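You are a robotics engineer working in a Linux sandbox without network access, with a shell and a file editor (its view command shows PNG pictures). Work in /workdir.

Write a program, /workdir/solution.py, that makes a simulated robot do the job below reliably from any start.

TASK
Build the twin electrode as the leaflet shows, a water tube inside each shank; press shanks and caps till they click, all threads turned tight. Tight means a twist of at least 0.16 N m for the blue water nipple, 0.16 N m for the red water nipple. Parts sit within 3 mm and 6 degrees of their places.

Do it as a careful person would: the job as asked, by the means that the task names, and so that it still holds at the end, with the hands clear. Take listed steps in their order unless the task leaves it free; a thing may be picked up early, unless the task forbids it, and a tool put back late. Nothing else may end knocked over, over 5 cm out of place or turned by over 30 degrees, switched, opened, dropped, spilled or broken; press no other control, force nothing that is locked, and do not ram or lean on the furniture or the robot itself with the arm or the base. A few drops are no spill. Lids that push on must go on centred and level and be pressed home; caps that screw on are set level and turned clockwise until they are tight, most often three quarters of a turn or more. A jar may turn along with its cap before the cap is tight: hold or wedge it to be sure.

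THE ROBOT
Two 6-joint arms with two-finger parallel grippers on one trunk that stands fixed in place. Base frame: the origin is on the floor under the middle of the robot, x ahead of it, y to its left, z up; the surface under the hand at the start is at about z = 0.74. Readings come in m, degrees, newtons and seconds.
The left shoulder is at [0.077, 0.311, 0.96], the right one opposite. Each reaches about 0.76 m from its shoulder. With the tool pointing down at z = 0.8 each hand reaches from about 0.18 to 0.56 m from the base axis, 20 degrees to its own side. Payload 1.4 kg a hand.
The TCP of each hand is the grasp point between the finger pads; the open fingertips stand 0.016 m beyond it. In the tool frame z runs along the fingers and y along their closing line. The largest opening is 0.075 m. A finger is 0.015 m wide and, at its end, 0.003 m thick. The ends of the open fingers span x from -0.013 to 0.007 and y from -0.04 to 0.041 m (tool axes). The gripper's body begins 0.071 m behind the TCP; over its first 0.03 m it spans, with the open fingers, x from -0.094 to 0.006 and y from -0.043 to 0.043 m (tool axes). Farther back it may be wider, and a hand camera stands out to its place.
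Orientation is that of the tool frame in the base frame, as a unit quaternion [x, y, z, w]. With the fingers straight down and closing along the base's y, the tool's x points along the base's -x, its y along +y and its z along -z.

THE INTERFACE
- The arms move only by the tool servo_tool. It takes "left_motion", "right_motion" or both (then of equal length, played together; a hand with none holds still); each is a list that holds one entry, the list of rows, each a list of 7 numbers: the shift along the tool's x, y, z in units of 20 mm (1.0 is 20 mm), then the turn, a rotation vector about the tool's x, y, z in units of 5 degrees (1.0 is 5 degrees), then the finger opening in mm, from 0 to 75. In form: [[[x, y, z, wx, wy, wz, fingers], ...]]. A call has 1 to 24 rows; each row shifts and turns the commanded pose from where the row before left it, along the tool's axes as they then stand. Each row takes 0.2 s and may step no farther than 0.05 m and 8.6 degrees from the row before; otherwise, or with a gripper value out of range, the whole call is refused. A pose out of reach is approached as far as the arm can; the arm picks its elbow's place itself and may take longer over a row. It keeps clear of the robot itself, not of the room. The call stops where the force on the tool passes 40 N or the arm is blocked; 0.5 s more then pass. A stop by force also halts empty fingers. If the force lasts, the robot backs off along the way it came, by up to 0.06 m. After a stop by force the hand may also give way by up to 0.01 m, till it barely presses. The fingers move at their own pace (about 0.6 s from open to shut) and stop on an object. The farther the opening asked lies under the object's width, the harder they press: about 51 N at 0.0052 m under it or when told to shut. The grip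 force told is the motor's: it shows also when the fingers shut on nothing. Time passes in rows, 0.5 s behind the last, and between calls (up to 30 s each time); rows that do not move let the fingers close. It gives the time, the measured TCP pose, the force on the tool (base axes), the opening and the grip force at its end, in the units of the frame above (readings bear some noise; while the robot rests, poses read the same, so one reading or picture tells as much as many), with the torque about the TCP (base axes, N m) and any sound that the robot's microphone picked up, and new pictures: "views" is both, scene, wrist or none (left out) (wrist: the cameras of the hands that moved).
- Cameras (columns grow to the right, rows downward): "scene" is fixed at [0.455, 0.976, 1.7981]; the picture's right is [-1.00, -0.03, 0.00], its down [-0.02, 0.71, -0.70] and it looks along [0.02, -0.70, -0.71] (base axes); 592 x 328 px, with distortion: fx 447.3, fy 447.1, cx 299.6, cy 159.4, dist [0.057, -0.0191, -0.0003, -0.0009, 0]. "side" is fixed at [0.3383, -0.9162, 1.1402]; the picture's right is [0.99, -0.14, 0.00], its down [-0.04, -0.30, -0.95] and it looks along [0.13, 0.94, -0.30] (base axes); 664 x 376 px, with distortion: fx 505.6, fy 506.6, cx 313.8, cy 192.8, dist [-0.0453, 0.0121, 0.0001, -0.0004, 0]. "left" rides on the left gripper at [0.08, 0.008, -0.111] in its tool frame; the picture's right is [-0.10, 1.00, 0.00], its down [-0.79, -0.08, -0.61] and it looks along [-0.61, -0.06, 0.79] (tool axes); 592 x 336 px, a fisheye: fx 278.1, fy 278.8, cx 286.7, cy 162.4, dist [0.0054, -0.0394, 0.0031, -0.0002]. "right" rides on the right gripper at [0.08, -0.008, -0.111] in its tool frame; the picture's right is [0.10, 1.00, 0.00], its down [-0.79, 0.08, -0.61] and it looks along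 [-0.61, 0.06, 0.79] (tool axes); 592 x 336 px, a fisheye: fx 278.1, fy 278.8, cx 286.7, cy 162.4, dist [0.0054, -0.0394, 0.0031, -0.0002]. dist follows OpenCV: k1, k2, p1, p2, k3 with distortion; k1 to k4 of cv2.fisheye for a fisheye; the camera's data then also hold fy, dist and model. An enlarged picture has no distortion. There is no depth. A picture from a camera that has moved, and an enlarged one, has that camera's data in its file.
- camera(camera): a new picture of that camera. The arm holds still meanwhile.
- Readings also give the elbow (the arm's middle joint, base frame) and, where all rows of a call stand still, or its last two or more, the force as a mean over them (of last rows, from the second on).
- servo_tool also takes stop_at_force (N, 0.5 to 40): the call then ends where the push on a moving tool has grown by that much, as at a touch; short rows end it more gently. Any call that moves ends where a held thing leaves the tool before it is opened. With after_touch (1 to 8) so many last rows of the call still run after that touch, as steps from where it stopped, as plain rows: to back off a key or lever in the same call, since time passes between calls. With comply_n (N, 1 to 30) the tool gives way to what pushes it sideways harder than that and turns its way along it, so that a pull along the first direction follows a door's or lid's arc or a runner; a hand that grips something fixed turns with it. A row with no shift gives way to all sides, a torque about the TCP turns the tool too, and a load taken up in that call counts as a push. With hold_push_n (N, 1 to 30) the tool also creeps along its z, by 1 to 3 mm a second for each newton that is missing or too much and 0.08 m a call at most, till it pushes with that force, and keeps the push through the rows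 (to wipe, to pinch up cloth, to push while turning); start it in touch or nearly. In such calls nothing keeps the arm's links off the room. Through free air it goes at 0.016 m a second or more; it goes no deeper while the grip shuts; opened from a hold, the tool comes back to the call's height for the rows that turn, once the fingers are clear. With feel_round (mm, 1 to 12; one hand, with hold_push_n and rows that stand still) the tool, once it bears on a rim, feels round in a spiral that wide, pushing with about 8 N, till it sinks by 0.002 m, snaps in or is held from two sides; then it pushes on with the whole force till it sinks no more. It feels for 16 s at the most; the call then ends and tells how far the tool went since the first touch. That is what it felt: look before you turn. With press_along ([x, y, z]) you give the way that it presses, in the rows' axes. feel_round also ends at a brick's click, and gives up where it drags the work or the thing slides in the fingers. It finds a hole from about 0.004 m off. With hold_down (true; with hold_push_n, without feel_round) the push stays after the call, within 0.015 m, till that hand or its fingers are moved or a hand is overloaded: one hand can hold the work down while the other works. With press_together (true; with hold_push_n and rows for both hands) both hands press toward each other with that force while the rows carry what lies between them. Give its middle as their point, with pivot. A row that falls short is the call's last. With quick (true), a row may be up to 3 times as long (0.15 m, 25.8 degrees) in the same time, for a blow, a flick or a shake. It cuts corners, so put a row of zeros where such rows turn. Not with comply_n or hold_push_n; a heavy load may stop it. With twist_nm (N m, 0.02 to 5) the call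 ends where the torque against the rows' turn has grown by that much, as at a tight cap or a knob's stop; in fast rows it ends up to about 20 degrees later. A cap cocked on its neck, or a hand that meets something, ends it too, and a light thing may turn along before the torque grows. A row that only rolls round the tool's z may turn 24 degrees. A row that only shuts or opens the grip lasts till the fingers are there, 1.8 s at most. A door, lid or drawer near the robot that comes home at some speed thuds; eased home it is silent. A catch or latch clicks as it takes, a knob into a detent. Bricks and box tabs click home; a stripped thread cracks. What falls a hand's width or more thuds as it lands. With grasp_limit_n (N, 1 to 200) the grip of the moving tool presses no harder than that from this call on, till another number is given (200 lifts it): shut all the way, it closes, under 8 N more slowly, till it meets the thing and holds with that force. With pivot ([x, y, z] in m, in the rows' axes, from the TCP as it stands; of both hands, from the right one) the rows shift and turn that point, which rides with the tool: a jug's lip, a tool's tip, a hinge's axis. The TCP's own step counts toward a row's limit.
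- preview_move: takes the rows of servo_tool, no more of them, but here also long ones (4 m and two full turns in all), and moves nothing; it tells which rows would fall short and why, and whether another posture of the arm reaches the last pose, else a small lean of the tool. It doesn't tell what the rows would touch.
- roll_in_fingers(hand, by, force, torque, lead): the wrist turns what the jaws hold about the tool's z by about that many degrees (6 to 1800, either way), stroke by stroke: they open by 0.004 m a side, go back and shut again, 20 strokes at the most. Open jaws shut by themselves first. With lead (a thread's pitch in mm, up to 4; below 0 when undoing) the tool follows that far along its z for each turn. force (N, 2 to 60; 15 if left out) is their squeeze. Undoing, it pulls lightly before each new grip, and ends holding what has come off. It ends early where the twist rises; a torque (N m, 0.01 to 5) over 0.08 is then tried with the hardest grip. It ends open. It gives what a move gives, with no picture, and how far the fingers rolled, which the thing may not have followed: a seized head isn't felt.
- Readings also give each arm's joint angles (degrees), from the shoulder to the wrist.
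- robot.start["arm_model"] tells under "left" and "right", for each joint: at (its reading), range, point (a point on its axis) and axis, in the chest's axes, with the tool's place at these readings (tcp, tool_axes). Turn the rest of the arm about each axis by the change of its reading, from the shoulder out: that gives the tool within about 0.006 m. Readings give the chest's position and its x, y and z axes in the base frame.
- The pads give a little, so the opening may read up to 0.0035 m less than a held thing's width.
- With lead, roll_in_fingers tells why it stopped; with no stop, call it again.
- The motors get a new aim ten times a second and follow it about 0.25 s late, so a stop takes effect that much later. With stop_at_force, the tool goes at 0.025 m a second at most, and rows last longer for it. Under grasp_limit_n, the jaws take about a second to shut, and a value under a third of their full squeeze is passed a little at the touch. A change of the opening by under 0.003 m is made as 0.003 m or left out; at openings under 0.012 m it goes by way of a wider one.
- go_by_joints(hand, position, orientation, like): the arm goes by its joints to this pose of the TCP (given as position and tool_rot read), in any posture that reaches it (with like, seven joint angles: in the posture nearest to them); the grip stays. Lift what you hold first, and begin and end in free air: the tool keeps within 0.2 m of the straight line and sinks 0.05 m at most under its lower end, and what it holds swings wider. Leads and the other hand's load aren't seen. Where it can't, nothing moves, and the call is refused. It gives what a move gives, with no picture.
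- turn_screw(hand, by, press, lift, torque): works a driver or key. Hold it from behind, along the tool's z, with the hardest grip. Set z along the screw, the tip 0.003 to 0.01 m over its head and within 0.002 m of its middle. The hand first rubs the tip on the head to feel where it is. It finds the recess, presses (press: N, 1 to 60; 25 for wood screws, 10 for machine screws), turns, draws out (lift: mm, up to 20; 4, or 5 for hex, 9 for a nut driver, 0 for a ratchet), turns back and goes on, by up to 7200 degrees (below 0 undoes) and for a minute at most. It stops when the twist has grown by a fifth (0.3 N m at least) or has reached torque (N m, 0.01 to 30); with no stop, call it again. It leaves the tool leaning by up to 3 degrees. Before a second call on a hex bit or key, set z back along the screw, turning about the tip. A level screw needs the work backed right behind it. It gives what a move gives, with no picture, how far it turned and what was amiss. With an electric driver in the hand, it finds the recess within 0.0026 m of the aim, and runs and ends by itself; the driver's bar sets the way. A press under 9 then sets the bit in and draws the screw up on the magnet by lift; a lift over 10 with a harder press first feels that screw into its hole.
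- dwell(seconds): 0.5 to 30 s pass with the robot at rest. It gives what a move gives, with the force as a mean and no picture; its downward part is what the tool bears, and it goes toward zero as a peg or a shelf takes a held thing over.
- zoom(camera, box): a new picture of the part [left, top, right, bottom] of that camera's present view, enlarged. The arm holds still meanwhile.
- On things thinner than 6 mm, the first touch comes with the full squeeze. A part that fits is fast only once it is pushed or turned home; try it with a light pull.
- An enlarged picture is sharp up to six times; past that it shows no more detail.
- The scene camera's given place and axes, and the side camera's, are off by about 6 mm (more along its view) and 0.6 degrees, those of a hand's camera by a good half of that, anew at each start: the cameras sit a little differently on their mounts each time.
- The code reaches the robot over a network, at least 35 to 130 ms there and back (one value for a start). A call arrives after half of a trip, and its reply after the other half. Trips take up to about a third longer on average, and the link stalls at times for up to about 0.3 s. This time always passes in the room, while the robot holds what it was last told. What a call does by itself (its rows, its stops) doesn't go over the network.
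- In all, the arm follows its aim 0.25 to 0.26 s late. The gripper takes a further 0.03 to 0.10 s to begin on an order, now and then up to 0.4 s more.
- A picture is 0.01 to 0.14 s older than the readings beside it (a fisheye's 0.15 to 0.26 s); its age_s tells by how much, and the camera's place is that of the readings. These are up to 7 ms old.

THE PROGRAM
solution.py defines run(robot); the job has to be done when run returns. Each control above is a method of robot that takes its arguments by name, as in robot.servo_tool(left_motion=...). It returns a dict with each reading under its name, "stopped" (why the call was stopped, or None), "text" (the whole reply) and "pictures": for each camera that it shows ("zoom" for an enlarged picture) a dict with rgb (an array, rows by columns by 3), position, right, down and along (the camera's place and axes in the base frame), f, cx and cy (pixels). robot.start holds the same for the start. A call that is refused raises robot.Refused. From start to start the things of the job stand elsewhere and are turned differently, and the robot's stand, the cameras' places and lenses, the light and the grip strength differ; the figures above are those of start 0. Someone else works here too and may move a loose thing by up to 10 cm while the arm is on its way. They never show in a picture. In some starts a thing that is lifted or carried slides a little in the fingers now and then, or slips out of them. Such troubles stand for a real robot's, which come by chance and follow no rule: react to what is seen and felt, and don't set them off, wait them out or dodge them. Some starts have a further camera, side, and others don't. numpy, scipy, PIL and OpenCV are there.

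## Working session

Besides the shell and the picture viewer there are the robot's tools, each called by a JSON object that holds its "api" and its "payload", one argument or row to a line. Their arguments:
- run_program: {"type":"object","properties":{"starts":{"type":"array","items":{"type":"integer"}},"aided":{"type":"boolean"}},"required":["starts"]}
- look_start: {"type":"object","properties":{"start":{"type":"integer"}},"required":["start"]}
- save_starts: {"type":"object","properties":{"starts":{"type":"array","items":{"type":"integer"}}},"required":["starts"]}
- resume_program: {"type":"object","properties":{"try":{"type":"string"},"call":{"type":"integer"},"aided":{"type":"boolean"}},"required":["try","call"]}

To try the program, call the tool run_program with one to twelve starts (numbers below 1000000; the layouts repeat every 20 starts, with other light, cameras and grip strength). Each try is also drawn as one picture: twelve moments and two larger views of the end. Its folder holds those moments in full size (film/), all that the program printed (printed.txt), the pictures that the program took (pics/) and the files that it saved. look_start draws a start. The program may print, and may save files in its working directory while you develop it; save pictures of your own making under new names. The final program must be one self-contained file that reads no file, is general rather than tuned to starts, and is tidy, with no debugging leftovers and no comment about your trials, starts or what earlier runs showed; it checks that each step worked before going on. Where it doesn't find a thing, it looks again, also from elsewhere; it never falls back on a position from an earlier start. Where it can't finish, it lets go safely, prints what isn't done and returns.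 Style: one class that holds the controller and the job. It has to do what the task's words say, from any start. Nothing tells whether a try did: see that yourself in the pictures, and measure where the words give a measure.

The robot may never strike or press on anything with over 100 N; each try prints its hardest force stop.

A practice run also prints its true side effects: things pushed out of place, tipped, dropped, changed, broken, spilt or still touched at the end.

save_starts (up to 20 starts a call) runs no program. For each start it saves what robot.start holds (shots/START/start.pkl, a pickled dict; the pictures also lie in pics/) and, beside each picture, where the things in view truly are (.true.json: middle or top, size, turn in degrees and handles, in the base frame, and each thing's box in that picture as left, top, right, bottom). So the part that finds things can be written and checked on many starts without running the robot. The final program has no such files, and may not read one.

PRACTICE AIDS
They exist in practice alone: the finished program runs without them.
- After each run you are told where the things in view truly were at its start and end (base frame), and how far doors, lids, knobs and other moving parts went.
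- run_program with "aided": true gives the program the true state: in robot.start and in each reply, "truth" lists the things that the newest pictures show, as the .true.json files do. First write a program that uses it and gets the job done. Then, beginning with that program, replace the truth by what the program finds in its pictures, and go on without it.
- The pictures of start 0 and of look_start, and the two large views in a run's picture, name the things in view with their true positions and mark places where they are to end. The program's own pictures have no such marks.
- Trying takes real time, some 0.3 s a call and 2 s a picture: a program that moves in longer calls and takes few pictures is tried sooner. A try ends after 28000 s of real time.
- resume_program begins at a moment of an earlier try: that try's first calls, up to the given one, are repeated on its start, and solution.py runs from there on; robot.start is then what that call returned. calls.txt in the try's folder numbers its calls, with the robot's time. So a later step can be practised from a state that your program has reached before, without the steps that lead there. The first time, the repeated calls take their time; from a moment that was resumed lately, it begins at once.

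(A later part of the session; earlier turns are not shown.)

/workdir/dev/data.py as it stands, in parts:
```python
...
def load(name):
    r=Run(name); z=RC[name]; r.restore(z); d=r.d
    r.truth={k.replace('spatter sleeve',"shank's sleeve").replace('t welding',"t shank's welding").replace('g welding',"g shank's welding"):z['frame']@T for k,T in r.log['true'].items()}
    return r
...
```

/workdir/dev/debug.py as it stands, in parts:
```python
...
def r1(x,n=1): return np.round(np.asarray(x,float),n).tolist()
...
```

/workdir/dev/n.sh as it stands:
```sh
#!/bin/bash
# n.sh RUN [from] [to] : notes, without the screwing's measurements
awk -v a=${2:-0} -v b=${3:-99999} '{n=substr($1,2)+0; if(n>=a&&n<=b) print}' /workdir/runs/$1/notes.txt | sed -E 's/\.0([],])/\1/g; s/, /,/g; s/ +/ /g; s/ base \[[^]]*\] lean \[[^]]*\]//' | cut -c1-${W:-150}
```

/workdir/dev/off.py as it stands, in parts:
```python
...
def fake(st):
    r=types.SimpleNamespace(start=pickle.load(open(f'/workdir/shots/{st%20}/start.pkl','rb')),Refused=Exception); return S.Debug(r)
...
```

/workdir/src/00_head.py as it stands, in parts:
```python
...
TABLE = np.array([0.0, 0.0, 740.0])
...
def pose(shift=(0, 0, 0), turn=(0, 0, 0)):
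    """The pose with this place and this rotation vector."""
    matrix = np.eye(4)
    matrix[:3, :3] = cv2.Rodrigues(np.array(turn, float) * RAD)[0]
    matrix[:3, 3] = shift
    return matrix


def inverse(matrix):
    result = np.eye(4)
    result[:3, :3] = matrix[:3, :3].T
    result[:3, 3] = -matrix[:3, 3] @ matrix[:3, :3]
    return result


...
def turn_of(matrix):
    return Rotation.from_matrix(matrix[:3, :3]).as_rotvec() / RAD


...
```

```bash
cd /workdir; cat dev/off.py; cat > dev/drift.py <<'E'
"""python3 dev/drift.py RUN hand a b : the summed command against the reading"""
from off import *
z=pickle.load(open(f'/workdir/runs/{sys.argv[1]}/log.pkl','rb')); h=sys.argv[2]; a,b=map(int,sys.argv[3:5]); cmd=None
def rd(r):
    T=pose(np.multiply(r[h+'_position'],1000)-TABLE); T[:3,:3]=Rotation.from_quat(r[h+'_tool_rot']).as_matrix(); return T
cmd=rd(fake(int(sys.argv[1].split('start')[1])).robot.start) if 0 else None
for n,name,k,r in z['calls']:
    if name!='servo_tool' or h+'_motion' not in k: continue
    rows=np.array(k[h+'_motion'][0])
    if cmd is None: cmd=rd(r); continue
    for w in rows: cmd=cmd@pose(w[:3]*20,w[3:6]*5)
    st=r['stopped'] or next((key for key in r if 'out of reach' in key),None)
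    if st: cmd=rd(r)
    R=rd(r)
    if a<=n<=b: print(n,len(rows),'g%.0f'%rows[-1,6],'pos',r1(R[:3,3],0),'read-cmd',r1((R-cmd)[:3,3]),r1(turn_of(R@inverse(cmd))),'M',r[h+'_moment'],'F',r1(r[h+'_ft_force'],0),(st or '')[:50])
E
cd dev; export OMP_NUM_THREADS=1; python3 drift.py 023_start4 left 595 665 | cut -c1-170
```

```text
"""offline access to a run: rebuilds the controller and its views"""
import sys,pickle,glob,types,time,numpy as np,cv2,os
sys.path.insert(0,'/workdir/dev'); import build
S=types.ModuleType('S'); exec(compile(build.text()+'\n'+open('/workdir/dev/debug.py').read(),'S','exec'),S.__dict__)
globals().update({k:v for k,v in S.__dict__.items() if not k.startswith('__')})
def fake(st):
    r=types.SimpleNamespace(start=pickle.load(open(f'/workdir/shots/{st%20}/start.pkl','rb')),Refused=Exception); return S.Debug(r)
class Run:
    def __init__(s,name):
        s.dir=f'/workdir/runs/{name}/'; s.log=pickle.load(open(s.dir+'log.pkl','rb')); s.metas=s.log['metas']; s.st=int(name.split('start')[1]); s.d=fake(s.st); s.restore(s.log['state'])
        s.files=sorted(glob.glob(s.dir+'pics/*_zoom.png'),key=lambda f:int(os.path.basename(f).split('_')[0]))[-len(s.metas):]
    def restore(s,z):
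        d=s.d; d.holder.pose=z['holder']
        for h,a in d.arms.items(): a.offsets=z['offsets'][h]
        for n,c in d.cameras.items():
            if n in z['errors']: c.error=z['errors'][n]; c.mount=z['mounts'][n]
    def view(s,i,recal=False):
        m=s.metas[i]; d=s.d; rgb=cv2.imread(s.files[i])[:,:,::-1].copy()
        lab=cv2.cvtColor(rgb.astype(np.float32)/255,cv2.COLOR_RGB2Lab)*np.float32([.8,1,1])
        v=Record(camera=m['camera'],rgb=rgb,lab=cv2.GaussianBlur(lab,(0,0),.8),f=m['f'],centre=m['centre'],angles=m['angles'],pose=m['pose'],balls=m['balls'],hands=[Record(shape=d.hand_shape(w),pose=p) for w,p in m['hands']],n=m['n'],meta=m)
        if recal:
            a=d.arms.get(v.camera); tool=d.tool_at(a,v.angles+a.offsets) if a else None; v.pose=d.camera_pose(v.camera,tool)
            if a: v.hands[HANDS.index(v.camera)].pose=tool
        return v
def dots(im,px,col,r=.8):
    for u in px:
        if np.abs(u).max()<1e4: cv2.circle(im,(int(u[0]*16),int(u[1]*16)),int(r*16),col,-1,cv2.LINE_AA,4)
def overlay(d,v,things,cols=((0,255,255),(255,0,255),(255,255,0)),im=None):
    im=v.rgb[:,:,::-1].copy() if im is None else im
    for k,t in enumerate(things): dots(im,d.edges(v,t)[1],cols[min(k,len(cols)-1)])
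    return im
def sheet(ims,cols,out='/workdir/dev/t.png',sc=1,labels=None):
    ims=[cv2.resize(i,None,fx=sc,fy=sc,interpolation=cv2.INTER_AREA) if sc!=1 else i for i in ims]
    H=max(i.shape[0] for i in ims); W=max(i.shape[1] for i in ims); o=np.zeros((H*((len(ims)+cols-1)//cols),W*cols,3),np.uint8)
    for k,i in enumerate(ims):
        i=np.ascontiguousarray(i)
        if labels: cv2.putText(i,str(labels[k]),(3,14),0,.45,(0,255,255),1)
        o[k//cols*H:k//cols*H+i.shape[0],k%cols*W:k%cols*W+i.shape[1]]=i
    cv2.imwrite(out,o)
595 8 g36 pos [519.0, 8.0, 70.0] read-cmd [6.1, -2.1, 15.6] [-0.8, -1.0, -0.7] M [-0.08, 0.03, -0.05] F [-2.0, 1.0, 6.0] 
596 2 g0 pos [519.0, 9.0, 70.0] read-cmd [6.5, -1.7, 15.7] [-0.6, -1.0, -0.3] M [0.05, 0.08, -0.04] F [-2.0, 1.0, 5.0] 
597 8 g0 pos [524.0, 8.0, 68.0] read-cmd [10.8, -7.2, 15.0] [-2.3, -1.9, 1.9] M [-0.27, -0.1, 0.17] F [-9.0, 6.0, 4.0] 
598 1 g0 pos [525.0, 9.0, 69.0] read-cmd [7.6, -1.6, 14.7] [-1.0, -0.9, -0.2] M [0.05, 0.03, -0.08] F [3.0, -1.0, 6.0] 
599 2 g36 pos [526.0, 9.0, 69.0] read-cmd [8.8, -1.9, 14.8] [-0.5, -1.3, -0.2] M [0.01, 0.1, -0.07] F [-2.0, 2.0, 6.0] 
600 7 g36 pos [519.0, 9.0, 69.0] read-cmd [6.2, -1.9, 15.2] [-1.0, -1.0, -0.9] M [-0.15, -0.01, -0.07] F [-5.0, 4.0, 6.0] 
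601 8 g36 pos [519.0, 9.0, 69.0] read-cmd [6.4, -1.9, 15.5] [-0.6, -0.7, -0.6] M [-0.1, 0.02, -0.07] F [-5.0, 3.0, 6.0] 
602 2 g0 pos [520.0, 9.0, 70.0] read-cmd [7.2, -1.9, 15.9] [-0.7, -1.1, -0.4] M [0.04, 0.05, 0.0] F [-0.0, 2.0, 6.0] 
603 8 g0 pos [525.0, 8.0, 68.0] read-cmd [11.4, -7.6, 15.4] [-2.2, -1.8, 1.9] M [-0.07, 0.04, 0.29] F [-5.0, 3.0, 5.0] 
604 1 g0 pos [525.0, 8.0, 69.0] read-cmd [7.2, -2.5, 14.2] [-1.0, -1.0, -0.3] M [-0.04, -0.02, -0.11] F [-2.0, 3.0, 7.0] 
605 2 g36 pos [524.0, 6.0, 68.0] read-cmd [5.7, -4.2, 14.0] [-1.4, -0.5, -0.2] M [0.07, -0.15, 0.01] F [-4.0, 1.0, 7.0] 
606 7 g36 pos [535.0, 1.0, 70.0] read-cmd [21.9, -9.1, 15.8] [-2.6, -4.5, -0.3] M [0.02, -0.04, -0.04] F [-2.0, 3.0, 3.0] 
607 8 g36 pos [535.0, 1.0, 70.0] read-cmd [21.8, -9.2, 15.8] [-2.3, -4.5, 0.4] M [0.06, -0.01, -0.04] F [1.0, -0.0, 4.0] 
608 9 g36 pos [533.0, 2.0, 70.0] read-cmd [30.6, -12.8, 16.4] [-3.3, -6.4, 0.5] M [0.05, -0.11, -0.03] F [1.0, 1.0, 1.0] 
609 2 g0 pos [532.0, 7.0, 70.0] read-cmd [30.0, -7.9, 16.4] [-2.4, -5.8, 0.7] M [-0.08, -0.04, -0.07] F [-1.0, 2.0, 4.0] 
610 8 g0 pos [545.0, -1.0, 76.0] read-cmd [0.0, 0.0, 0.0] [0.0, 0.0, 0.0] M [-0.06, -0.1, -0.01] F [0.0, -1.0, -0.0] stopped in row 5 (left hand): the held thing left 
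611 1 g0 pos [542.0, 1.0, 75.0] read-cmd [-3.0, 2.6, -1.8] [0.5, 0.9, -0.0] M [-0.02, -0.08, 0.03] F [-0.0, 0.0, 0.0] 
612 2 g36 pos [542.0, 1.0, 74.0] read-cmd [-2.9, 2.7, -1.9] [0.3, 0.9, 0.2] M [0.0, -0.1, -0.04] F [1.0, -0.0, 0.0] 
613 8 g36 pos [514.0, 12.0, 70.0] read-cmd [-5.1, 4.0, 2.7] [-0.0, 1.3, -0.3] M [-0.02, -0.03, -0.07] F [-1.0, 2.0, 1.0] 
614 8 g36 pos [514.0, 11.0, 70.0] read-cmd [-5.5, 3.3, 2.7] [0.5, 1.3, -0.3] M [-0.07, 0.01, 0.03] F [-2.0, 1.0, 2.0] 
615 8 g36 pos [518.0, 9.0, 70.0] read-cmd [-5.2, 3.6, 4.3] [0.6, 1.4, -0.2] M [-0.05, 0.03, 0.02] F [-2.0, 0.0, 1.0] 
616 2 g0 pos [518.0, 9.0, 70.0] read-cmd [-5.4, 3.4, 4.2] [0.7, 1.4, -0.1] M [-0.11, -0.08, 0.0] F [-2.0, 2.0, 2.0] 
617 8 g0 pos [523.0, 11.0, 69.0] read-cmd [-1.6, 1.1, 5.9] [-0.7, 0.5, 1.9] M [-0.02, 0.16, 0.23] F [0.0, -0.0, 2.0] 
618 1 g0 pos [524.0, 11.0, 69.0] read-cmd [-4.4, 3.4, 3.4] [0.5, 1.1, 0.1] M [0.09, 0.21, 0.0] F [2.0, -0.0, 2.0] 
619 2 g36 pos [525.0, 12.0, 69.0] read-cmd [-3.2, 4.3, 3.5] [0.5, 0.9, 0.3] M [0.03, 0.03, -0.01] F [1.0, -1.0, 1.0] 
620 7 g36 pos [517.0, 9.0, 70.0] read-cmd [-7.0, 4.2, 6.0] [0.3, 1.4, -0.6] M [-0.15, 0.04, -0.1] F [3.0, -2.0, 4.0] 
621 8 g36 pos [518.0, 9.0, 70.0] read-cmd [-6.8, 4.1, 5.8] [0.7, 1.6, -0.3] M [-0.03, 0.01, -0.04] F [-3.0, 2.0, 1.0] 
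622 8 g36 pos [518.0, 9.0, 70.0] read-cmd [-7.5, 5.2, 7.4] [1.0, 1.9, -0.4] M [-0.12, 0.03, -0.01] F [0.0, -0.0, 4.0] 
623 2 g0 pos [518.0, 9.0, 70.0] read-cmd [-7.6, 5.0, 7.4] [1.1, 1.7, 0.1] M [-0.03, 0.02, -0.03] F [-1.0, 1.0, 4.0] 
624 8 g0 pos [524.0, 10.0, 69.0] read-cmd [-3.6, 1.7, 9.0] [-0.4, 1.1, 1.9] M [-0.13, 0.03, 0.32] F [-0.0, 1.0, 2.0] 
625 1 g0 pos [523.0, 9.0, 69.0] read-cmd [-7.4, 4.4, 6.0] [1.0, 1.7, -0.1] M [0.05, 0.13, -0.12] F [-2.0, 3.0, 6.0] 
626 2 g36 pos [524.0, 10.0, 70.0] read-cmd [-6.9, 4.9, 6.9] [0.9, 1.7, -0.1] M [0.05, 0.01, 0.0] F [1.0, -1.0, 0.0] 
627 7 g36 pos [522.0, 7.0, 70.0] read-cmd [-5.0, 4.1, 9.1] [0.0, 1.3, -0.1] M [0.01, 0.07, -0.05] F [-1.0, 2.0, 1.0] 
628 8 g36 pos [521.0, 6.0, 70.0] read-cmd [-5.4, 2.8, 8.5] [0.4, 1.1, -0.3] M [-0.07, 0.04, -0.02] F [-1.0, 1.0, 3.0] 
629 8 g36 pos [522.0, 6.0, 70.0] read-cmd [-3.8, 1.8, 9.9] [0.3, 0.9, -0.2] M [-0.05, -0.04, 0.0] F [-3.0, 2.0, 3.0] 
630 2 g0 pos [522.0, 8.0, 70.0] read-cmd [-3.5, 3.7, 10.2] [0.8, 0.7, -0.2] M [-0.04, -0.06, 0.02] F [-2.0, 1.0, 4.0] 
631 8 g0 pos [525.0, 10.0, 69.0] read-cmd [0.7, -0.8, 11.5] [-1.0, 0.1, 1.9] M [-0.18, 0.08, 0.24] F [-4.0, 2.0, 0.0] 
632 1 g0 pos [526.0, 10.0, 69.0] read-cmd [-4.0, 2.5, 8.9] [0.2, 1.1, 0.1] M [0.02, 0.03, -0.09] F [-2.0, 2.0, 4.0] 
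633 2 g36 pos [527.0, 10.0, 69.0] read-cmd [-2.5, 2.6, 8.9] [0.1, 0.6, 0.0] M [-0.02, 0.07, -0.03] F [1.0, -0.0, 4.0] 
634 7 g36 pos [520.0, 11.0, 70.0] read-cmd [-3.5, 5.7, 11.6] [0.3, 1.1, -0.4] M [-0.13, 0.04, -0.08] F [2.0, -1.0, 6.0] 
635 8 g36 pos [519.0, 10.0, 70.0] read-cmd [-4.8, 4.0, 11.4] [0.5, 1.5, -0.3] M [-0.06, 0.03, -0.06] F [-2.0, 3.0, 4.0] 
636 8 g36 pos [519.0, 10.0, 70.0] read-cmd [-5.1, 5.3, 12.8] [0.5, 1.5, -0.3] M [-0.15, 0.06, -0.02] F [-0.0, 1.0, 5.0] 
637 2 g0 pos [519.0, 9.0, 70.0] read-cmd [-4.8, 4.2, 12.8] [0.4, 1.5, -0.4] M [-0.2, 0.04, -0.1] F [-2.0, 2.0, 5.0] 
638 8 g0 pos [524.0, 9.0, 69.0] read-cmd [-0.6, 1.3, 14.3] [-1.0, 0.4, 2.1] M [-0.25, 0.1, 0.29] F [0.0, -0.0, 2.0] 
639 1 g0 pos [524.0, 8.0, 69.0] read-cmd [-5.1, 3.9, 12.2] [0.5, 1.5, -0.2] M [-0.05, 0.12, -0.21] F [5.0, -2.0, 6.0] 
640 2 g36 pos [526.0, 10.0, 69.0] read-cmd [-3.2, 5.4, 11.6] [0.6, 1.4, -0.2] M [-0.07, 0.1, -0.05] F [-2.0, 3.0, 4.0] 
641 7 g36 pos [519.0, 10.0, 70.0] read-cmd [-5.1, 7.2, 14.2] [0.8, 1.6, -0.8] M [-0.13, -0.01, -0.1] F [-1.0, 2.0, 5.0] 
642 8 g36 pos [518.0, 9.0, 70.0] read-cmd [-6.0, 5.7, 14.4] [1.2, 1.7, -0.4] M [-0.09, 0.04, -0.06] F [-3.0, 3.0, 6.0] 
643 8 g36 pos [519.0, 10.0, 70.0] read-cmd [-6.3, 7.3, 15.6] [1.1, 1.5, -0.4] M [-0.11, -0.03, -0.07] F [-2.0, 2.0, 7.0] 
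644 2 g0 pos [519.0, 9.0, 69.0] read-cmd [-6.1, 6.4, 15.4] [1.0, 1.4, -0.0] M [-0.16, -0.1, -0.03] F [-4.0, 3.0, 6.0] 
645 8 g0 pos [524.0, 8.0, 68.0] read-cmd [-1.9, 2.0, 16.6] [-0.4, 0.9, 2.4] M [-0.06, 0.07, 0.3] F [-7.0, 3.0, 6.0] 
646 1 g0 pos [526.0, 9.0, 69.0] read-cmd [-5.1, 7.9, 15.5] [1.0, 1.7, 0.1] M [0.03, -0.07, -0.07] F [3.0, -1.0, 8.0] 
647 2 g36 pos [525.0, 9.0, 70.0] read-cmd [-5.2, 7.7, 16.1] [1.2, 1.8, -0.1] M [-0.01, 0.01, 0.01] F [-0.0, 0.0, -0.0] 
648 7 g36 pos [535.0, 2.0, 69.0] read-cmd [9.0, 0.6, 16.5] [-0.5, -1.7, 0.1] M [0.04, -0.04, -0.08] F [-6.0, 6.0, 3.0] 
649 2 g46 pos [535.0, -1.0, 70.0] read-cmd [9.2, -1.8, 17.4] [-0.8, -1.9, -0.2] M [0.12, 0.01, -0.03] F [3.0, -2.0, 3.0] 
650 5 g46 pos [518.0, -0.0, 81.0] read-cmd [-2.8, 4.6, -8.9] [0.9, 2.1, -0.1] M [0.02, 0.05, -0.03] F [5.0, -2.0, -0.0] 
651 3 g46 pos [548.0, 104.0, 119.0] read-cmd [2.6, 3.5, -2.2] [-0.2, 1.1, 0.3] M [-0.09, -0.06, 0.04] F [2.0, -1.0, -2.0] 
652 2 g75 pos [545.0, 106.0, 117.0] read-cmd [-0.7, 5.0, -4.0] [0.3, 2.0, 0.2] M [-0.04, 0.02, 0.02] F [-0.0, 0.0, -0.0] 
654 4 g36 pos [605.0, 78.0, 31.0] read-cmd [-6.5, 4.2, -5.7] [0.6, 2.1, -0.3] M [0.05, 0.09, -0.05] F [3.0, -1.0, 1.0] 
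655 2 g36 pos [605.0, 78.0, 31.0] read-cmd [-6.3, 4.0, -5.6] [0.5, 2.1, -0.5] M [0.0, 0.01, -0.01] F [-2.0, 2.0, 0.0] 
657 2 g36 pos [605.0, 77.0, 16.0] read-cmd [-7.2, 5.8, -0.4] [1.0, 1.9, -0.5] M [0.05, -0.01, 0.0] F [-2.0, 0.0, 4.0] 
659 4 g36 pos [544.0, 104.0, 114.0] read-cmd [-2.9, 3.3, -6.8] [0.9, 1.8, 0.1] M [-0.01, -0.07, 0.05] F [3.0, -2.0, -1.0] 
660 2 g75 pos [542.0, 105.0, 113.0] read-cmd [-4.8, 4.2, -8.0] [1.0, 2.0, 0.2] M [0.01, -0.03, 0.02] F [2.0, -1.0, -0.0] 
662 5 g36 pos [604.0, 77.0, 32.0] read-cmd [-8.5, 2.2, -4.4] [0.9, 2.0, -0.1] M [-0.02, 0.01, -0.02] F [-7.0, 3.0, 1.0] 
663 2 g36 pos [604.0, 77.0, 33.0] read-cmd [-8.4, 2.2, -4.1] [0.9, 2.0, -0.1] M [0.01, 0.05, -0.01] F [-2.0, 1.0, -0.0] 
665 2 g36 pos [606.0, 74.0, 17.0] read-cmd [-5.3, 4.4, -1.5] [0.8, 1.5, -0.5] M [0.06, 0.04, -0.02] F [0.0, -1.0, 0.0] 
```

```bash
cd /workdir; ls runs/023_start4/film/; cd dev; export OMP_NUM_THREADS=1; NOGUESS=1 python3 pv.py 023_start4 305 336 416 560; python3 drift.py 023_start4 left 292 345 | cut -c1-170
```

```text
00_0s.png
01_41s.png
02_80s.png
03_145s.png
04_212s.png
05_304s.png
06_425s.png
07_589s.png
08_768s.png
09_945s.png
10_1105s.png
11_1239s.png
293 14 g36 pos [498.0, 8.0, 106.0] read-cmd [-6.5, 2.7, 4.1] [0.8, -0.1, 0.1] M [0.05, 0.08, 0.01] F [-4.0, 2.0, 0.0] 
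294 12 g36 pos [512.0, 7.0, 81.0] read-cmd [-2.7, 2.2, 3.3] [0.4, -0.6, -0.0] M [-0.04, 0.04, -0.02] F [-6.0, 4.0, 0.0] 
295 8 g36 pos [515.0, 7.0, 80.0] read-cmd [-1.0, 1.8, 3.2] [0.3, -0.8, 0.2] M [-0.02, 0.03, 0.02] F [0.0, 1.0, 0.0] 
296 8 g36 pos [512.0, 10.0, 79.0] read-cmd [-2.5, 3.5, 1.6] [0.5, -0.6, 0.0] M [0.02, 0.01, 0.01] F [-1.0, 0.0, -0.0] 
297 4 g36 pos [519.0, 5.0, 70.0] read-cmd [-2.6, 0.5, 4.3] [0.7, -0.7, -0.1] M [0.0, -0.07, -0.01] F [-8.0, 7.0, -0.0] 
298 8 g36 pos [520.0, 6.0, 70.0] read-cmd [-1.7, 1.5, 4.8] [0.2, -0.9, -0.0] M [-0.04, -0.01, -0.05] F [1.0, -1.0, 2.0] 
299 8 g36 pos [520.0, 7.0, 70.0] read-cmd [-1.2, 0.7, 6.7] [-0.1, -1.2, 0.1] M [-0.07, 0.0, -0.03] F [1.0, -2.0, 1.0] 
300 2 g0 pos [519.0, 9.0, 71.0] read-cmd [-1.8, 3.0, 7.0] [0.4, -1.1, 0.2] M [0.03, 0.11, 0.02] F [3.0, -3.0, 2.0] 
301 15 g0 pos [525.0, 18.0, 69.0] read-cmd [-0.5, 3.3, 8.4] [0.4, -0.8, 0.6] M [0.0, -0.22, 0.01] F [-9.0, 4.0, 1.0] 
302 1 g0 pos [526.0, 19.0, 69.0] read-cmd [-0.9, 2.0, 6.2] [0.1, -1.0, -0.0] M [-0.01, -0.17, 0.01] F [-4.0, 2.0, 1.0] 
303 2 g36 pos [523.0, 19.0, 70.0] read-cmd [-3.2, 2.4, 6.5] [0.2, -0.4, 0.0] M [0.03, -0.04, 0.02] F [-2.0, 1.0, 1.0] 
304 14 g36 pos [517.0, 12.0, 70.0] read-cmd [-3.9, 5.3, 8.4] [0.6, 0.0, -0.2] M [0.02, 0.04, -0.06] F [-5.0, 4.0, 2.0] 
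306 8 g36 pos [520.0, 10.0, 70.0] read-cmd [-1.3, 3.8, 8.5] [0.3, -0.9, 0.1] M [-0.05, 0.04, -0.02] F [2.0, -1.0, 3.0] 
307 8 g36 pos [519.0, 10.0, 70.0] read-cmd [-1.4, 5.3, 10.2] [0.8, -0.7, 0.1] M [-0.02, -0.02, -0.03] F [-3.0, 2.0, 2.0] 
308 2 g0 pos [521.0, 9.0, 70.0] read-cmd [0.2, 3.8, 10.1] [0.4, -1.1, 0.1] M [-0.04, -0.04, 0.01] F [-1.0, 1.0, 2.0] 
309 15 g0 pos [525.0, 17.0, 69.0] read-cmd [-0.5, 5.4, 11.5] [0.3, -0.9, 0.7] M [-0.08, -0.27, 0.12] F [-11.0, 4.0, 2.0] 
310 1 g0 pos [525.0, 16.0, 69.0] read-cmd [-1.5, 4.1, 10.2] [0.6, -0.8, 0.1] M [-0.03, -0.17, 0.0] F [-3.0, 2.0, 2.0] 
311 2 g36 pos [527.0, 15.0, 69.0] read-cmd [0.2, 3.2, 10.4] [0.4, -1.2, 0.1] M [0.1, 0.04, 0.01] F [-0.0, 0.0, 2.0] 
312 14 g36 pos [517.0, 9.0, 69.0] read-cmd [-3.5, 6.0, 11.1] [0.7, -0.2, -0.3] M [-0.11, -0.02, -0.1] F [-9.0, 8.0, 4.0] 
314 8 g36 pos [520.0, 8.0, 70.0] read-cmd [-1.0, 4.9, 11.8] [0.8, -0.8, -0.1] M [-0.08, -0.03, -0.03] F [-4.0, 2.0, 3.0] 
315 2 g0 pos [520.0, 9.0, 70.0] read-cmd [-0.4, 5.3, 11.8] [1.0, -0.9, 0.2] M [0.02, 0.07, 0.04] F [2.0, -1.0, 5.0] 
316 15 g0 pos [525.0, 16.0, 69.0] read-cmd [-0.8, 5.2, 11.9] [0.6, -0.8, 0.9] M [0.11, 0.05, 0.03] F [-2.0, 1.0, 5.0] 
317 1 g0 pos [525.0, 15.0, 69.0] read-cmd [-1.6, 3.6, 9.9] [0.6, -0.8, 0.2] M [0.07, 0.05, 0.0] F [2.0, -1.0, 4.0] 
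318 2 g36 pos [526.0, 14.0, 69.0] read-cmd [0.2, 2.6, 9.9] [0.3, -1.3, 0.2] M [0.09, 0.06, 0.03] F [2.0, -1.0, 2.0] 
319 14 g36 pos [520.0, 8.0, 71.0] read-cmd [-0.9, 4.2, 12.9] [0.3, -0.4, -0.2] M [0.01, 0.09, -0.08] F [4.0, -2.0, 1.0] 
321 8 g36 pos [523.0, 6.0, 70.0] read-cmd [2.3, 2.5, 11.7] [0.1, -1.5, 0.4] M [0.06, 0.04, 0.02] F [1.0, -1.0, 3.0] 
322 8 g36 pos [523.0, 6.0, 70.0] read-cmd [4.6, 1.1, 13.2] [-0.3, -2.1, 0.2] M [-0.06, 0.0, -0.02] F [2.0, -0.0, 3.0] 
323 2 g0 pos [523.0, 8.0, 70.0] read-cmd [4.6, 3.5, 13.1] [0.1, -2.0, 0.5] M [-0.19, -0.01, 0.04] F [-1.0, 1.0, 2.0] 
324 15 g0 pos [524.0, 12.0, 70.0] read-cmd [3.3, -1.6, 15.6] [-0.5, -1.8, 0.0] M [0.09, 0.2, -0.05] F [8.0, -3.0, 3.0] 
325 1 g0 pos [524.0, 13.0, 69.0] read-cmd [3.7, 2.0, 11.7] [-0.2, -1.8, 0.4] M [0.03, 0.04, -0.04] F [-4.0, 3.0, 2.0] 
326 2 g36 pos [526.0, 13.0, 69.0] read-cmd [5.2, 1.9, 12.1] [-0.2, -2.1, 0.4] M [0.07, 0.04, 0.02] F [-1.0, 1.0, 2.0] 
327 14 g36 pos [515.0, 13.0, 70.0] read-cmd [-0.8, 6.8, 14.8] [0.2, -0.6, -0.1] M [0.08, 0.06, -0.02] F [2.0, -2.0, 2.0] 
329 8 g36 pos [518.0, 9.0, 70.0] read-cmd [2.6, 2.6, 14.6] [0.2, -1.6, 0.0] M [-0.05, 0.04, 0.0] F [-2.0, 1.0, 5.0] 
330 8 g36 pos [519.0, 10.0, 70.0] read-cmd [2.2, 4.0, 15.8] [0.3, -1.3, 0.1] M [-0.06, -0.05, -0.05] F [-5.0, 4.0, 3.0] 
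331 2 g0 pos [520.0, 9.0, 70.0] read-cmd [3.0, 3.6, 16.0] [0.1, -1.7, 0.3] M [-0.15, -0.06, 0.01] F [-2.0, 3.0, 4.0] 
332 15 g0 pos [524.0, 16.0, 68.0] read-cmd [1.9, 3.5, 17.0] [0.2, -1.1, 1.4] M [-0.07, -0.16, 0.09] F [-10.0, 6.0, 4.0] 
333 1 g0 pos [524.0, 16.0, 69.0] read-cmd [2.5, 3.7, 15.8] [0.1, -1.5, 0.4] M [-0.02, -0.13, 0.01] F [-4.0, 2.0, 3.0] 
334 2 g36 pos [520.0, 16.0, 69.0] read-cmd [-1.0, 3.5, 16.3] [0.2, -0.8, 0.6] M [0.03, -0.09, 0.01] F [-0.0, 1.0, 5.0] 
335 14 g36 pos [516.0, 10.0, 70.0] read-cmd [-1.0, 6.1, 17.1] [0.5, -0.7, -0.5] M [-0.11, 0.0, -0.1] F [-6.0, 4.0, 4.0] 
337 8 g36 pos [516.0, 10.0, 70.0] read-cmd [-1.0, 6.1, 17.3] [0.7, -0.5, -0.1] M [-0.15, 0.08, -0.04] F [-2.0, 2.0, 5.0] 
338 8 g36 pos [516.0, 11.0, 70.0] read-cmd [-3.0, 8.3, 18.8] [1.4, -0.3, -0.1] M [-0.08, 0.06, -0.08] F [-3.0, 2.0, 6.0] 
339 2 g0 pos [519.0, 9.0, 70.0] read-cmd [-0.7, 6.2, 18.5] [0.6, -0.8, -0.0] M [-0.05, 0.04, -0.02] F [-1.0, 0.0, 7.0] 
340 15 g0 pos [525.0, 17.0, 69.0] read-cmd [-1.1, 8.8, 20.9] [0.7, -0.0, 1.6] M [0.14, 0.11, 0.03] F [6.0, -2.0, 6.0] 
341 1 g0 pos [525.0, 17.0, 69.0] read-cmd [-2.2, 7.4, 18.0] [1.0, -0.4, 0.3] M [0.05, -0.07, -0.08] F [1.0, 0.0, 6.0] 
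342 2 g36 pos [524.0, 17.0, 70.0] read-cmd [-2.8, 7.2, 18.6] [1.1, -0.2, 0.1] M [0.01, 0.01, 0.04] F [-0.0, -1.0, 0.0] 
343 14 g36 pos [519.0, 9.0, 69.0] read-cmd [-2.2, 8.7, 19.6] [0.8, -0.2, -0.5] M [-0.11, 0.05, -0.1] F [-10.0, 8.0, 7.0] 
345 8 g36 pos [519.0, 9.0, 70.0] read-cmd [-2.1, 8.7, 19.9] [1.1, 0.0, -0.2] M [-0.09, 0.11, -0.07] F [-4.0, 4.0, 6.0] 
```

View /workdir/dev/t.png

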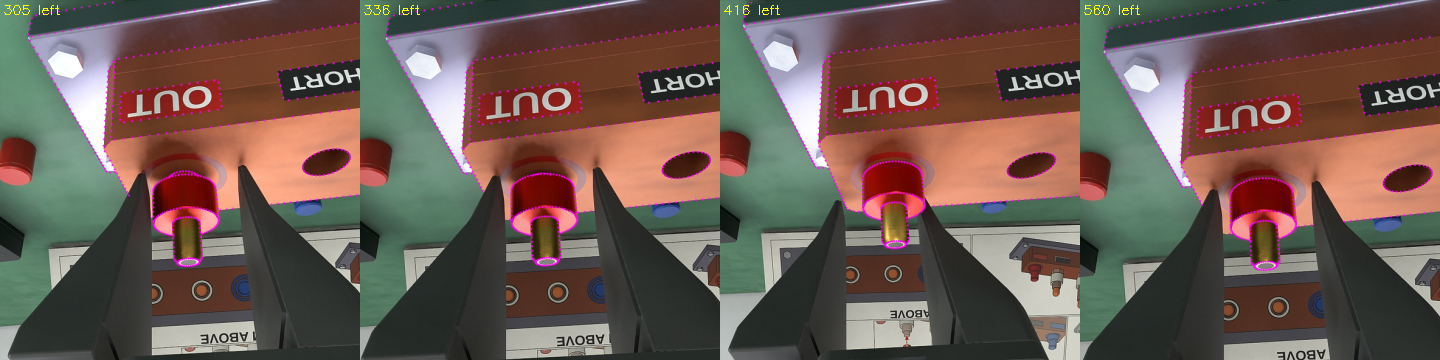

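```bash
cd /workdir; dev/n.sh 023_start3 | grep -v "stroke 2[12]\|stroke 1" | awk '{n=substr($1,2)+0; if(n>400&&n<1060||!/ m /&&n<400) print}' | head -190; cd dev; NOGUESS=1 python3 pv.py 023_start0 838:852
```

```text
[56 t70] SURVEY 13 [5,4] leaflet True [1.8,1.8,2.9,3.1,0.9,0.7,0.9,1.2,0.6,0.6,0.9,0.8,1.4,1.9]
[56 t70] STEP blue water nipple loose
[59 t77] identify left [0.89,0.17] [387,193,13] [0.88,-0.48,0]
[59 t77] plan right tilt 70.0 open 44 total 10.4 direct
[63 t88] last look [0.88] [-0,1.4,-0.7,0,0.3,0]
[66 t94] closed right width 24.2 in hand [16.6,0,22.6] [-0.94,-0,-0.34]
[67 t95] STEP blue water nipple held
[67 t95] setting 5.6 watcher 6.7
[119 t172] STEP blue water nipple set
[200 t363] stroke 7 30 0.21
[206 t372] stroke 7 34 0.34
[213 t385] stroke 7 38 0.47
[215 t388] STEP red water nipple loose
[219 t396] identify left [0.95,0.16] [380,64,12] [0.71,-0.7,0.01]
[219 t396] plan right tilt 63.0 open 44 total 5.4 direct
[223 t412] last look [0.95] [0.3,-3.8,-4.2,0.1,0.6,-0]
[226 t418] closed right width 24.8 in hand [14.2,0,21.2] [-0.9,-0,-0.45]
[227 t420] STEP red water nipple held
[227 t420] setting 5.8 watcher 6.8
[247 t448] STEP red water nipple set
[340 t666] stroke 7 30 0.5
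[346 t675] stroke 7 34 0.26
[350 t681] < stopped in row 8 (left hand): the held thing left the tool; the commanded pose is now the measured one
[353 t688] stroke 7 38 -0.01
[360 t700] stroke 7 42 0.37
[367 t713] stroke 7 46 0.34
[369 t717] STEP blue dust cap loose
[372 t723] identify left [0.63,0.63] [381,409,10] [0,-0,1]
[372 t723] plan left tilt 18.0 open 36 total 4.3 direct
[375 t730] last look [0.88] [-0.2,0.8,0.1,0.4,0.3,0]
[380 t741] closed left width 17.3 in hand [3.4,-0,23.2] [-0.31,0,-0.95]
[381 t742] STEP blue dust cap held
[381 t742] setting 5.8 watcher 6.6
[401 t774] STEP blue dust cap set
[404 t782] press 15 False tilt 18.0
[406 t784] < heard: snap
[407 t790] press 21 True tilt 19.0
[408 t790] m [0,0,66.5] -> [0.2,-0.1,66.4] lean [-0.1,0.2] [83] true [0,0,66] tilt 0 F [5,-2,1]
[410 t793] STEP red dust cap loose
[413 t797] identify right [0.79,0.79] [299,32,10] [0,-0,1]
[413 t797] plan left tilt 18.0 open 36 total 4.4 direct
[417 t807] last look [0.92] [8.2,-2.8,0.9,-0.7,-0.2,0]
[422 t818] closed left width 17.3 in hand [2.1,0,20.9] [-0.3,-0,-0.95]
[423 t819] STEP red dust cap held
[423 t819] setting 7.3 watcher 7.5
[429 t830] m [-0.2,-0.8,103.9] -> [-3.3,-1.5,103.5] lean [-0.9,0.7] [91,97] true [-4,-1,103] tilt 1 F [-2,2,-0]
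[435 t840] m [1.3,-0.4,88.8] -> [1.1,-0.2,88.8] lean [-0.1,0.1] [92,92] true [1,0,89] tilt 1 F [-2,1,-0]
[438 t843] m [0.2,-0.3,79.5] -> [0.3,-0.2,79.4] lean [-0.3,0.2] [90,96] true [0,0,79] tilt 1 F [1,-0,2]
[442 t847] m [-0,-0.7,78.8] -> [0.2,-0.1,79] lean [-0.2,-0.3] [88,96] true [0,0,79] tilt 1 F [-2,1,0]
[443 t849] STEP red dust cap set
[445 t851] < heard: snap
[446 t857] press 15 True tilt 16.0
[447 t857] m [0,0,65.8] -> [0.1,0,66.3] lean [0.2,-0.2] [80] true [0,0,66] tilt 1 F [-10,6,1]
[449 t860] STEP long water tube loose
[519 t952] identify left [0.9,0.9] [494,435,50] [-0,-0.01,1]
[519 t952] plan left tilt 34.0 open 26 total 2.7 direct
[522 t956] last look [0.85] [1.4,-3.1,-0,-0,0.2,0]
[525 t962] closed left width 6.7 in hand [40.5,0,69.8] [-0.56,-0,-0.83]
[526 t964] STEP long water tube held
[526 t964] setting 0.8 watcher 2.6
[533 t976] m [-0.5,0,71.3] -> [-3.5,-1.1,73.3] lean [0.2,-0.2] [90,88] true [-3,-1,72] tilt 0 F [-0,1,0]
[536 t980] m [-0.6,-0.1,38.9] -> [-0.8,0.4,39.7] lean [0.1,-0.1] [82,96] true [-1,0,38] tilt 0 F [-2,1,0]
[542 t989] m [0.8,-0,40.5] -> [0.8,0.1,39.7] lean [-0.2,0] [95,86] true [1,0,38] tilt 0 F [0,1,-0]
[545 t992] m [0.2,-0.2,40.5] -> [0.3,0.1,40.7] lean [-0.1,-0.1] [94,96] true [0,0,39] tilt 0 F [-2,-0,-1]
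[551 t1001] m [-1.1,1.1,36.4] -> [-1,0.3,38.1] lean [0.4,-0.2] [79,100] true [-1,0,35] tilt 0 F [1,-0,0]
[557 t1010] m [0.5,0.1,40] -> [0,0.4,38.8] lean [-0.1,-0] [83,99] true [0,0,37] tilt 0 F [-1,0,-0]
[560 t1013] m [-0.6,0,40.2] -> [-0.1,0.1,39.8] lean [0.1,0.2] [90,98] true [0,0,38] tilt 0 F [0,-0,-1]
[566 t1023] m [-1.4,-0.3,36.6] -> [-1.1,0,38.1] lean [0.1,-0.2] [85,100] true [-1,0,35] tilt 0 F [1,0,0]
[572 t1032] m [-0.3,-0,39.9] -> [-0.5,0,38.7] lean [-0,-0] [84,96] true [-1,0,36] tilt 0 F [1,0,0]
[576 t1037] m [-0.4,-0.1,40.4] -> [-0.6,-0.7,40.1] lean [0,-0.1] [85,95] true [-1,-1,38] tilt 0 F [-2,-1,-0]
[579 t1040] m [0.1,-0.2,40.3] -> [-0.1,-0.3,40.1] lean [-0,-0.1] [87,95] true [0,0,39] tilt 0 F [-0,0,-1]
[583 t1045] m [-0.5,-0.3,33.2] -> [-0.4,-0.1,32.1] lean [-0.1,0.1] [87,99] true [0,0,32] tilt 0 F [-0,0,-1]
[586 t1048] m [0.4,0.2,21.2] -> [0.7,0.2,22.5] lean [-0.3,-0.2] [83,97] true [0,0,21] tilt 0 F [0,0,-0]
[590 t1051] m [0.7,0.2,22.5] -> [0.4,0.1,20.9] lean [0,0] [81,100] true [0,0,20] tilt 0 F [2,-1,0]
[590 t1051] STEP long water tube set
[590 t1051] STEP short water tube loose
[593 t1055] identify right [0.74,0.74] [640,-78,37] [0.01,0.01,1]
[593 t1055] plan right tilt 48.0 open 26 total 3.9 direct
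[596 t1059] last look [0.81] [0.7,-1.7,0.5,-0.1,0.1,-0]
[599 t1065] closed right width 6.7 in hand [38.9,0,41.3] [-0.74,-0,-0.67]
[600 t1067] STEP short water tube held
[600 t1067] setting 1.8 watcher 3.1
[607 t1079] m [-0.3,0.2,73.7] -> [-4.3,0.3,73.8] lean [0.1,-0.3] [75,90] true [-4,0,73] tilt 1 F [-0,-0,1]
[613 t1089] m [-0.6,-1.3,36.3] -> [-1,-0.7,35.5] lean [-0,0.2] [90,97] true [-1,-1,36] tilt 0 F [-0,0,0]
[617 t1094] m [-0.5,0.4,39.2] -> [-0.1,0.1,39.4] lean [0,0] [93,96] true [0,0,39] tilt 0 F [-0,-2,-0]
[622 t1101] m [-0.1,-0.1,33] -> [-0.3,-0.4,32.8] lean [-0.1,0.3] [92,96] true [0,0,33] tilt 0 F [-0,1,-0]
[626 t1106] m [-0.6,0.4,19.8] -> [2.4,-2.5,20.1] lean [-3.7,4.1] [68,100] true [0,0,20] tilt 0 F [-0,0,1]
[630 t1110] m [2.4,-2.5,20.1] -> [-0.1,0.4,20.3] lean [0.1,-0.2] [80,54] true [0,0,20] tilt 0 F [3,2,-0]
[630 t1110] STEP short water tube set
[630 t1110] STEP long shank loose
[633 t1113] identify left [0.68,0.38] [672,405,12] [0.98,0.19,-0.05]
[633 t1113] plan left tilt 0.0 open 50 total 3.0 ROUGH
[636 t1117] last look [0.68] [-0.3,0.8,3.6,-0.1,-0.4,-0.5]
[641 t1128] closed left width 20.2 in hand [32.5,0,-26.9] [-0.67,-0,0.74]
[647 t1144] STEP long shank loose
[650 t1147] identify left [0.6,0.36] [372,320,12] [0.49,-0.87,-0.06]
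[650 t1147] plan left tilt 70.0 open 38 total 5.5 direct
[654 t1157] last look [0.64] [-0.6,-0.9,0.1,0,-0.2,-0.6]
[657 t1163] closed left width 20.2 in hand [42,0,23.2] [-0.94,-0,-0.34]
[658 t1165] STEP long shank held
[658 t1165] setting 1.7 watcher 2.5
[659 t1170] AIM OFF left [20.7,-0.7,-4.4] [0.3,3.7,-1.3]
[665 t1178] m [0.6,0.1,133] -> [-1.5,-1.1,131.2] lean [0.1,0] [72,80] true [-2,-1,130] tilt 0 F [0,-0,-2]
[669 t1184] m [0.8,0.9,116.9] -> [0.6,-0,116.4] lean [0.1,0.6] [74,80] true [0,0,115] tilt 0 F [1,-1,-3]
[674 t1191] m [1,1.2,117.4] -> [1.4,2.2,117.6] lean [0,-0.2] [73,84] true [1,1,116] tilt 0 F [0,-0,-3]
[678 t1195] m [0.8,1,117.2] -> [0.8,2,116.8] lean [0.1,0.1] [77,83] true [1,1,116] tilt 0 F [-0,-1,-2]
[681 t1198] m [0,1.3,110.9] -> [0.2,1.1,111.2] lean [-0.1,-0.1] [78,81] true [0,1,110] tilt 0 F [1,0,-2]
[687 t1209] m [-0.7,-0.7,54.4] -> [-1.1,-1.3,54] lean [0.5,-0.2] [71,81] true [-1,-1,53] tilt 0 F [-1,-0,-3]
[690 t1212] m [-0.5,-0.3,55.3] -> [-0.8,-1.3,55.5] lean [0.1,-0] [75,82] true [-1,-1,55] tilt 0 F [-0,1,-2]
[694 t1217] m [-0.2,0.3,55.4] -> [0.2,1,55.5] lean [-0.1,-0.2] [74,83] true [0,1,55] tilt 0 F [-0,1,-2]
[697 t1220] m [-0.7,-0.1,48.4] -> [-0.5,0.7,48.3] lean [-0.1,-0.1] [78,90] true [-1,1,48] tilt 0 F [-1,0,-2]
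[701 t1225] m [0.4,0.1,39.5] -> [0.6,0.3,39.5] lean [-0.4,-0.1] [82,86] true [0,0,39] tilt 0 F [0,-0,-2]
[705 t1229] m [0.6,0.3,39.5] -> [0.4,0.3,39.4] lean [0,-0.2] [88,92] true [0,0,39] tilt 0 F [1,-1,0]
[705 t1229] STEP long shank set
[710 t1242] closed left width 18.6 in hand [5.6,0,50.7] [-0.17,-0,-0.99]
[713 t1250] press 15 False tilt 9.0
[715 t1252] < heard: snap
[716 t1258] press 21 True tilt 9.0
[717 t1258] m [-0,0,38.4] -> [-0.2,-0.2,38.6] lean [0,0.3] [70] true [0,0,37] tilt 0 F [1,-1,-1]
[719 t1261] STEP short shank loose
[722 t1265] identify right [0.76,0.44] [433,-222,12] [-0.39,0.92,-0.07]
[722 t1265] plan right tilt 57.0 open 50 total 5.4 direct
[725 t1270] last look [0.73] [1.7,-0.1,2,-0.1,0.1,0.4]
[730 t1281] closed right width 20.2 in hand [34.9,0,33.8] [-0.84,-0,-0.54]
[731 t1282] STEP short shank held
[731 t1282] setting 1.4 watcher 2.9
[733 t1292] AIM OFF right [15.8,0.7,-1.7] [0,2.4,-0.6]
[739 t1300] m [-1,-0.8,111] -> [-2.2,3.9,108] lean [0.4,-0] [81,78] true [-2,4,107] tilt 0 F [-0,-1,-2]
[745 t1310] m [-0.6,-0.5,92] -> [-0.2,-1,92] lean [0.3,0.2] [85,79] true [0,-1,91] tilt 0 F [0,-1,-1]
[748 t1313] m [0.6,0.9,87.3] -> [0.8,0.5,87.1] lean [-0,-0.1] [87,75] true [1,0,86] tilt 0 F [1,1,-1]
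[753 t1322] m [0.4,0.2,55.7] -> [0.6,0.2,55.9] lean [-0.2,0.1] [86,81] true [0,0,55] tilt 0 F [-1,0,-2]
[756 t1324] m [0.4,0,46.6] -> [0.1,-0.1,46.9] lean [0.1,0.1] [92,86] true [0,0,46] tilt 0 F [-4,-4,-0]
[759 t1328] m [0.3,0.2,39.8] -> [0.5,0,39.6] lean [-0,0.1] [92,83] true [0,0,39] tilt 0 F [-2,-2,-1]
[763 t1331] m [0.5,0,39.6] -> [0.5,0.1,39.5] lean [-0.1,0.1] [86,80] true [0,0,39] tilt 0 F [5,5,-2]
[763 t1331] STEP short shank set
[771 t1352] closed left width 19.7 in hand [11.4,0,50.7] [-0.3,-0,-0.95]
[775 t1362] press 15 False tilt 18.0
[777 t1364] < heard: snap
[778 t1370] press 21 True tilt 18.0
[779 t1370] m [-0,0,38.1] -> [0.1,0.1,38.3] lean [-0.2,0] [79] true [0,0,38] tilt 0 F [-4,3,-0]
[781 t1374] STEP long shank's sleeve loose
[784 t1378] identify left [0.86,0.86] [263,262,13] [0,0.01,1]
[784 t1378] plan left tilt 26.0 open 46 total 4.5 direct
[787 t1385] last look [0.91] [0,-2.7,0.2,0.1,-0.3,0]
[792 t1396] closed left width 27.8 in hand [5,0,23.5] [-0.44,-0,-0.9]
[793 t1397] STEP long shank's sleeve held
[793 t1397] setting 6.0 watcher 6.9
[799 t1410] m [0.4,0.7,146.2] -> [-0.1,-0.6,145.1] lean [0.8,0.2] [97,85] true [0,0,144] tilt 1 F [1,0,-0]
[802 t1413] m [0.4,0,129.2] -> [0.4,0.3,129] lean [0,-0] [97,87] true [0,0,129] tilt 0 F [-0,0,-1]
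[805 t1416] m [-0.2,0.4,121.7] -> [-0.2,-0.2,121.8] lean [0.3,-0] [97,84] true [0,0,122] tilt 0 F [2,-0,0]
[809 t1423] m [0.8,-0.3,64.5] -> [0.9,0,64.4] lean [0.1,-0.5] [92,76] true [1,0,64] tilt 0 F [-1,-0,2]
[813 t1427] m [0.9,0,64.4] -> [0.7,0.4,64.4] lean [0.4,-0.5] [70,64] true [1,0,64] tilt 0 F [6,-2,-1]
[813 t1427] STEP long shank's sleeve set
[813 t1427] STEP short shank's sleeve loose
[816 t1431] identify right [0.94,0.94] [663,-150,12] [-0.01,0,1]
[816 t1431] plan right tilt 48.0 open 46 total 4.2 direct
[819 t1434] last look [0.88] [0.1,-0.9,-0.4,0.3,-0.5,0]
[822 t1440] closed right width 28.6 in hand [14.4,0,21] [-0.76,-0,-0.65]
[823 t1442] STEP short shank's sleeve held
[823 t1442] setting 5.5 watcher 6.6
[830 t1455] m [-0.9,-0.4,122] -> [0,3,120.6] lean [-0.3,1.5] [84,86] true [0,3,120] tilt 1 F [2,2,0]
[836 t1465] m [0.9,0.4,107.6] -> [0.1,1.4,107.5] lean [0.7,0.8] [69,75] true [0,2,107] tilt 1 F [-1,-0,-0]
[842 t1474] m [-0.6,-0.5,105] -> [-0.5,-1.6,105] lean [0.9,1.3] [72,72] true [0,-1,105] tilt 2 F [-1,-0,-0]
[845 t1477] m [0.1,-0.2,104.2] -> [0,0.3,104] lean [-0,-0.5] [68,73] true [0,0,104] tilt 4 F [-0,0,-1]
[850 t1485] m [-0.2,-0.8,99.4] -> [-0,-1.2,99.5] lean [0.5,1] [74,73] true [0,-1,99] tilt 3 F [-0,-1,-2]
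[851 t1485] < heard: pop
[854 t1491] m [0.4,-1.3,67.3] -> [-0,-0.7,67.2] lean [0.4,1.2] [89,84] true [0,-1,67] tilt 0 F [-2,-0,-0]
[858 t1494] m [-0,-0.7,67.2] -> [-0.4,-0.8,65.5] lean [0.3,0.7] [79,72] true [0,-1,65] tilt 0 F [0,0,-2]
[858 t1494] STEP short shank's sleeve set
[858 t1494] STEP long shank's welding cap loose
[861 t1499] identify left [0.89,0.2] [606,285,8] [0.86,-0.52,-0]
[861 t1499] plan left tilt 0.0 open 34 total 3.2 ROUGH
[864 t1504] last look [0.94] [0.2,-0.7,3.4,1.5,-0.1,-0]
[868 t1512] closed left width 15.4 in hand [9.4,-0,9.4] [-0.89,0,0.45]
[874 t1529] STEP long shank's welding cap loose
[877 t1532] identify left [0.8,0.03] [343,238,10] [0,-0,1]
[880 t1539] identify left [0.95,0.28] [344,241,8] [-0.02,-1,0]
[880 t1539] plan left tilt 57.0 open 34 total 5.7 direct
[884 t1554] last look [0.99] [0.1,-0.5,1.5,-0.8,0,0]
[887 t1560] closed left width 15.2 in hand [6.3,0,19.2] [-0.84,-0,-0.54]
[888 t1562] STEP long shank's welding cap held
[888 t1562] setting 6.0 watcher 6.5
[894 t1575] m [-0.6,1.2,154.2] -> [-3.9,2.1,153.6] lean [0.5,0.5] [95,100] true [-4,2,153] tilt 1 F [-0,-0,-0]
[899 t1582] m [0.1,0.1,138.2] -> [0.1,-0.2,137.5] lean [0.7,-0.1] [95,97] true [0,0,138] tilt 1 F [1,-0,-0]
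[905 t1592] m [1,-0.3,140.6] -> [0.6,-1.3,141.3] lean [-0.5,0.4] [96,100] true [1,-1,141] tilt 0 F [1,1,0]
[911 t1601] m [-0.5,-0.3,138.6] -> [-0.7,-0.7,137.9] lean [0.5,1] [94,86] true [0,0,138] tilt 0 F [-0,0,-0]
[917 t1610] m [-0.9,0.3,134.8] -> [-0.4,0.8,135.5] lean [-0.1,-1] [92,100] true [0,1,135] tilt 1 F [1,1,1]
[923 t1620] m [-1.6,-0.4,138.5] -> [-1.3,0.8,137.7] lean [0.7,0.1] [86,87] true [-2,0,138] tilt 1 F [-0,-0,-0]
[926 t1623] m [-0,0.2,138.8] -> [-0.7,-0.6,139.4] lean [-0.2,-0.6] [94,100] true [-1,-1,139] tilt 1 F [-0,-0,0]
[930 t1628] m [0.1,-0,139.4] -> [0.1,-0.9,139.6] lean [-0.3,0.3] [98,100] true [0,-1,139] tilt 0 F [0,-0,-0]
```

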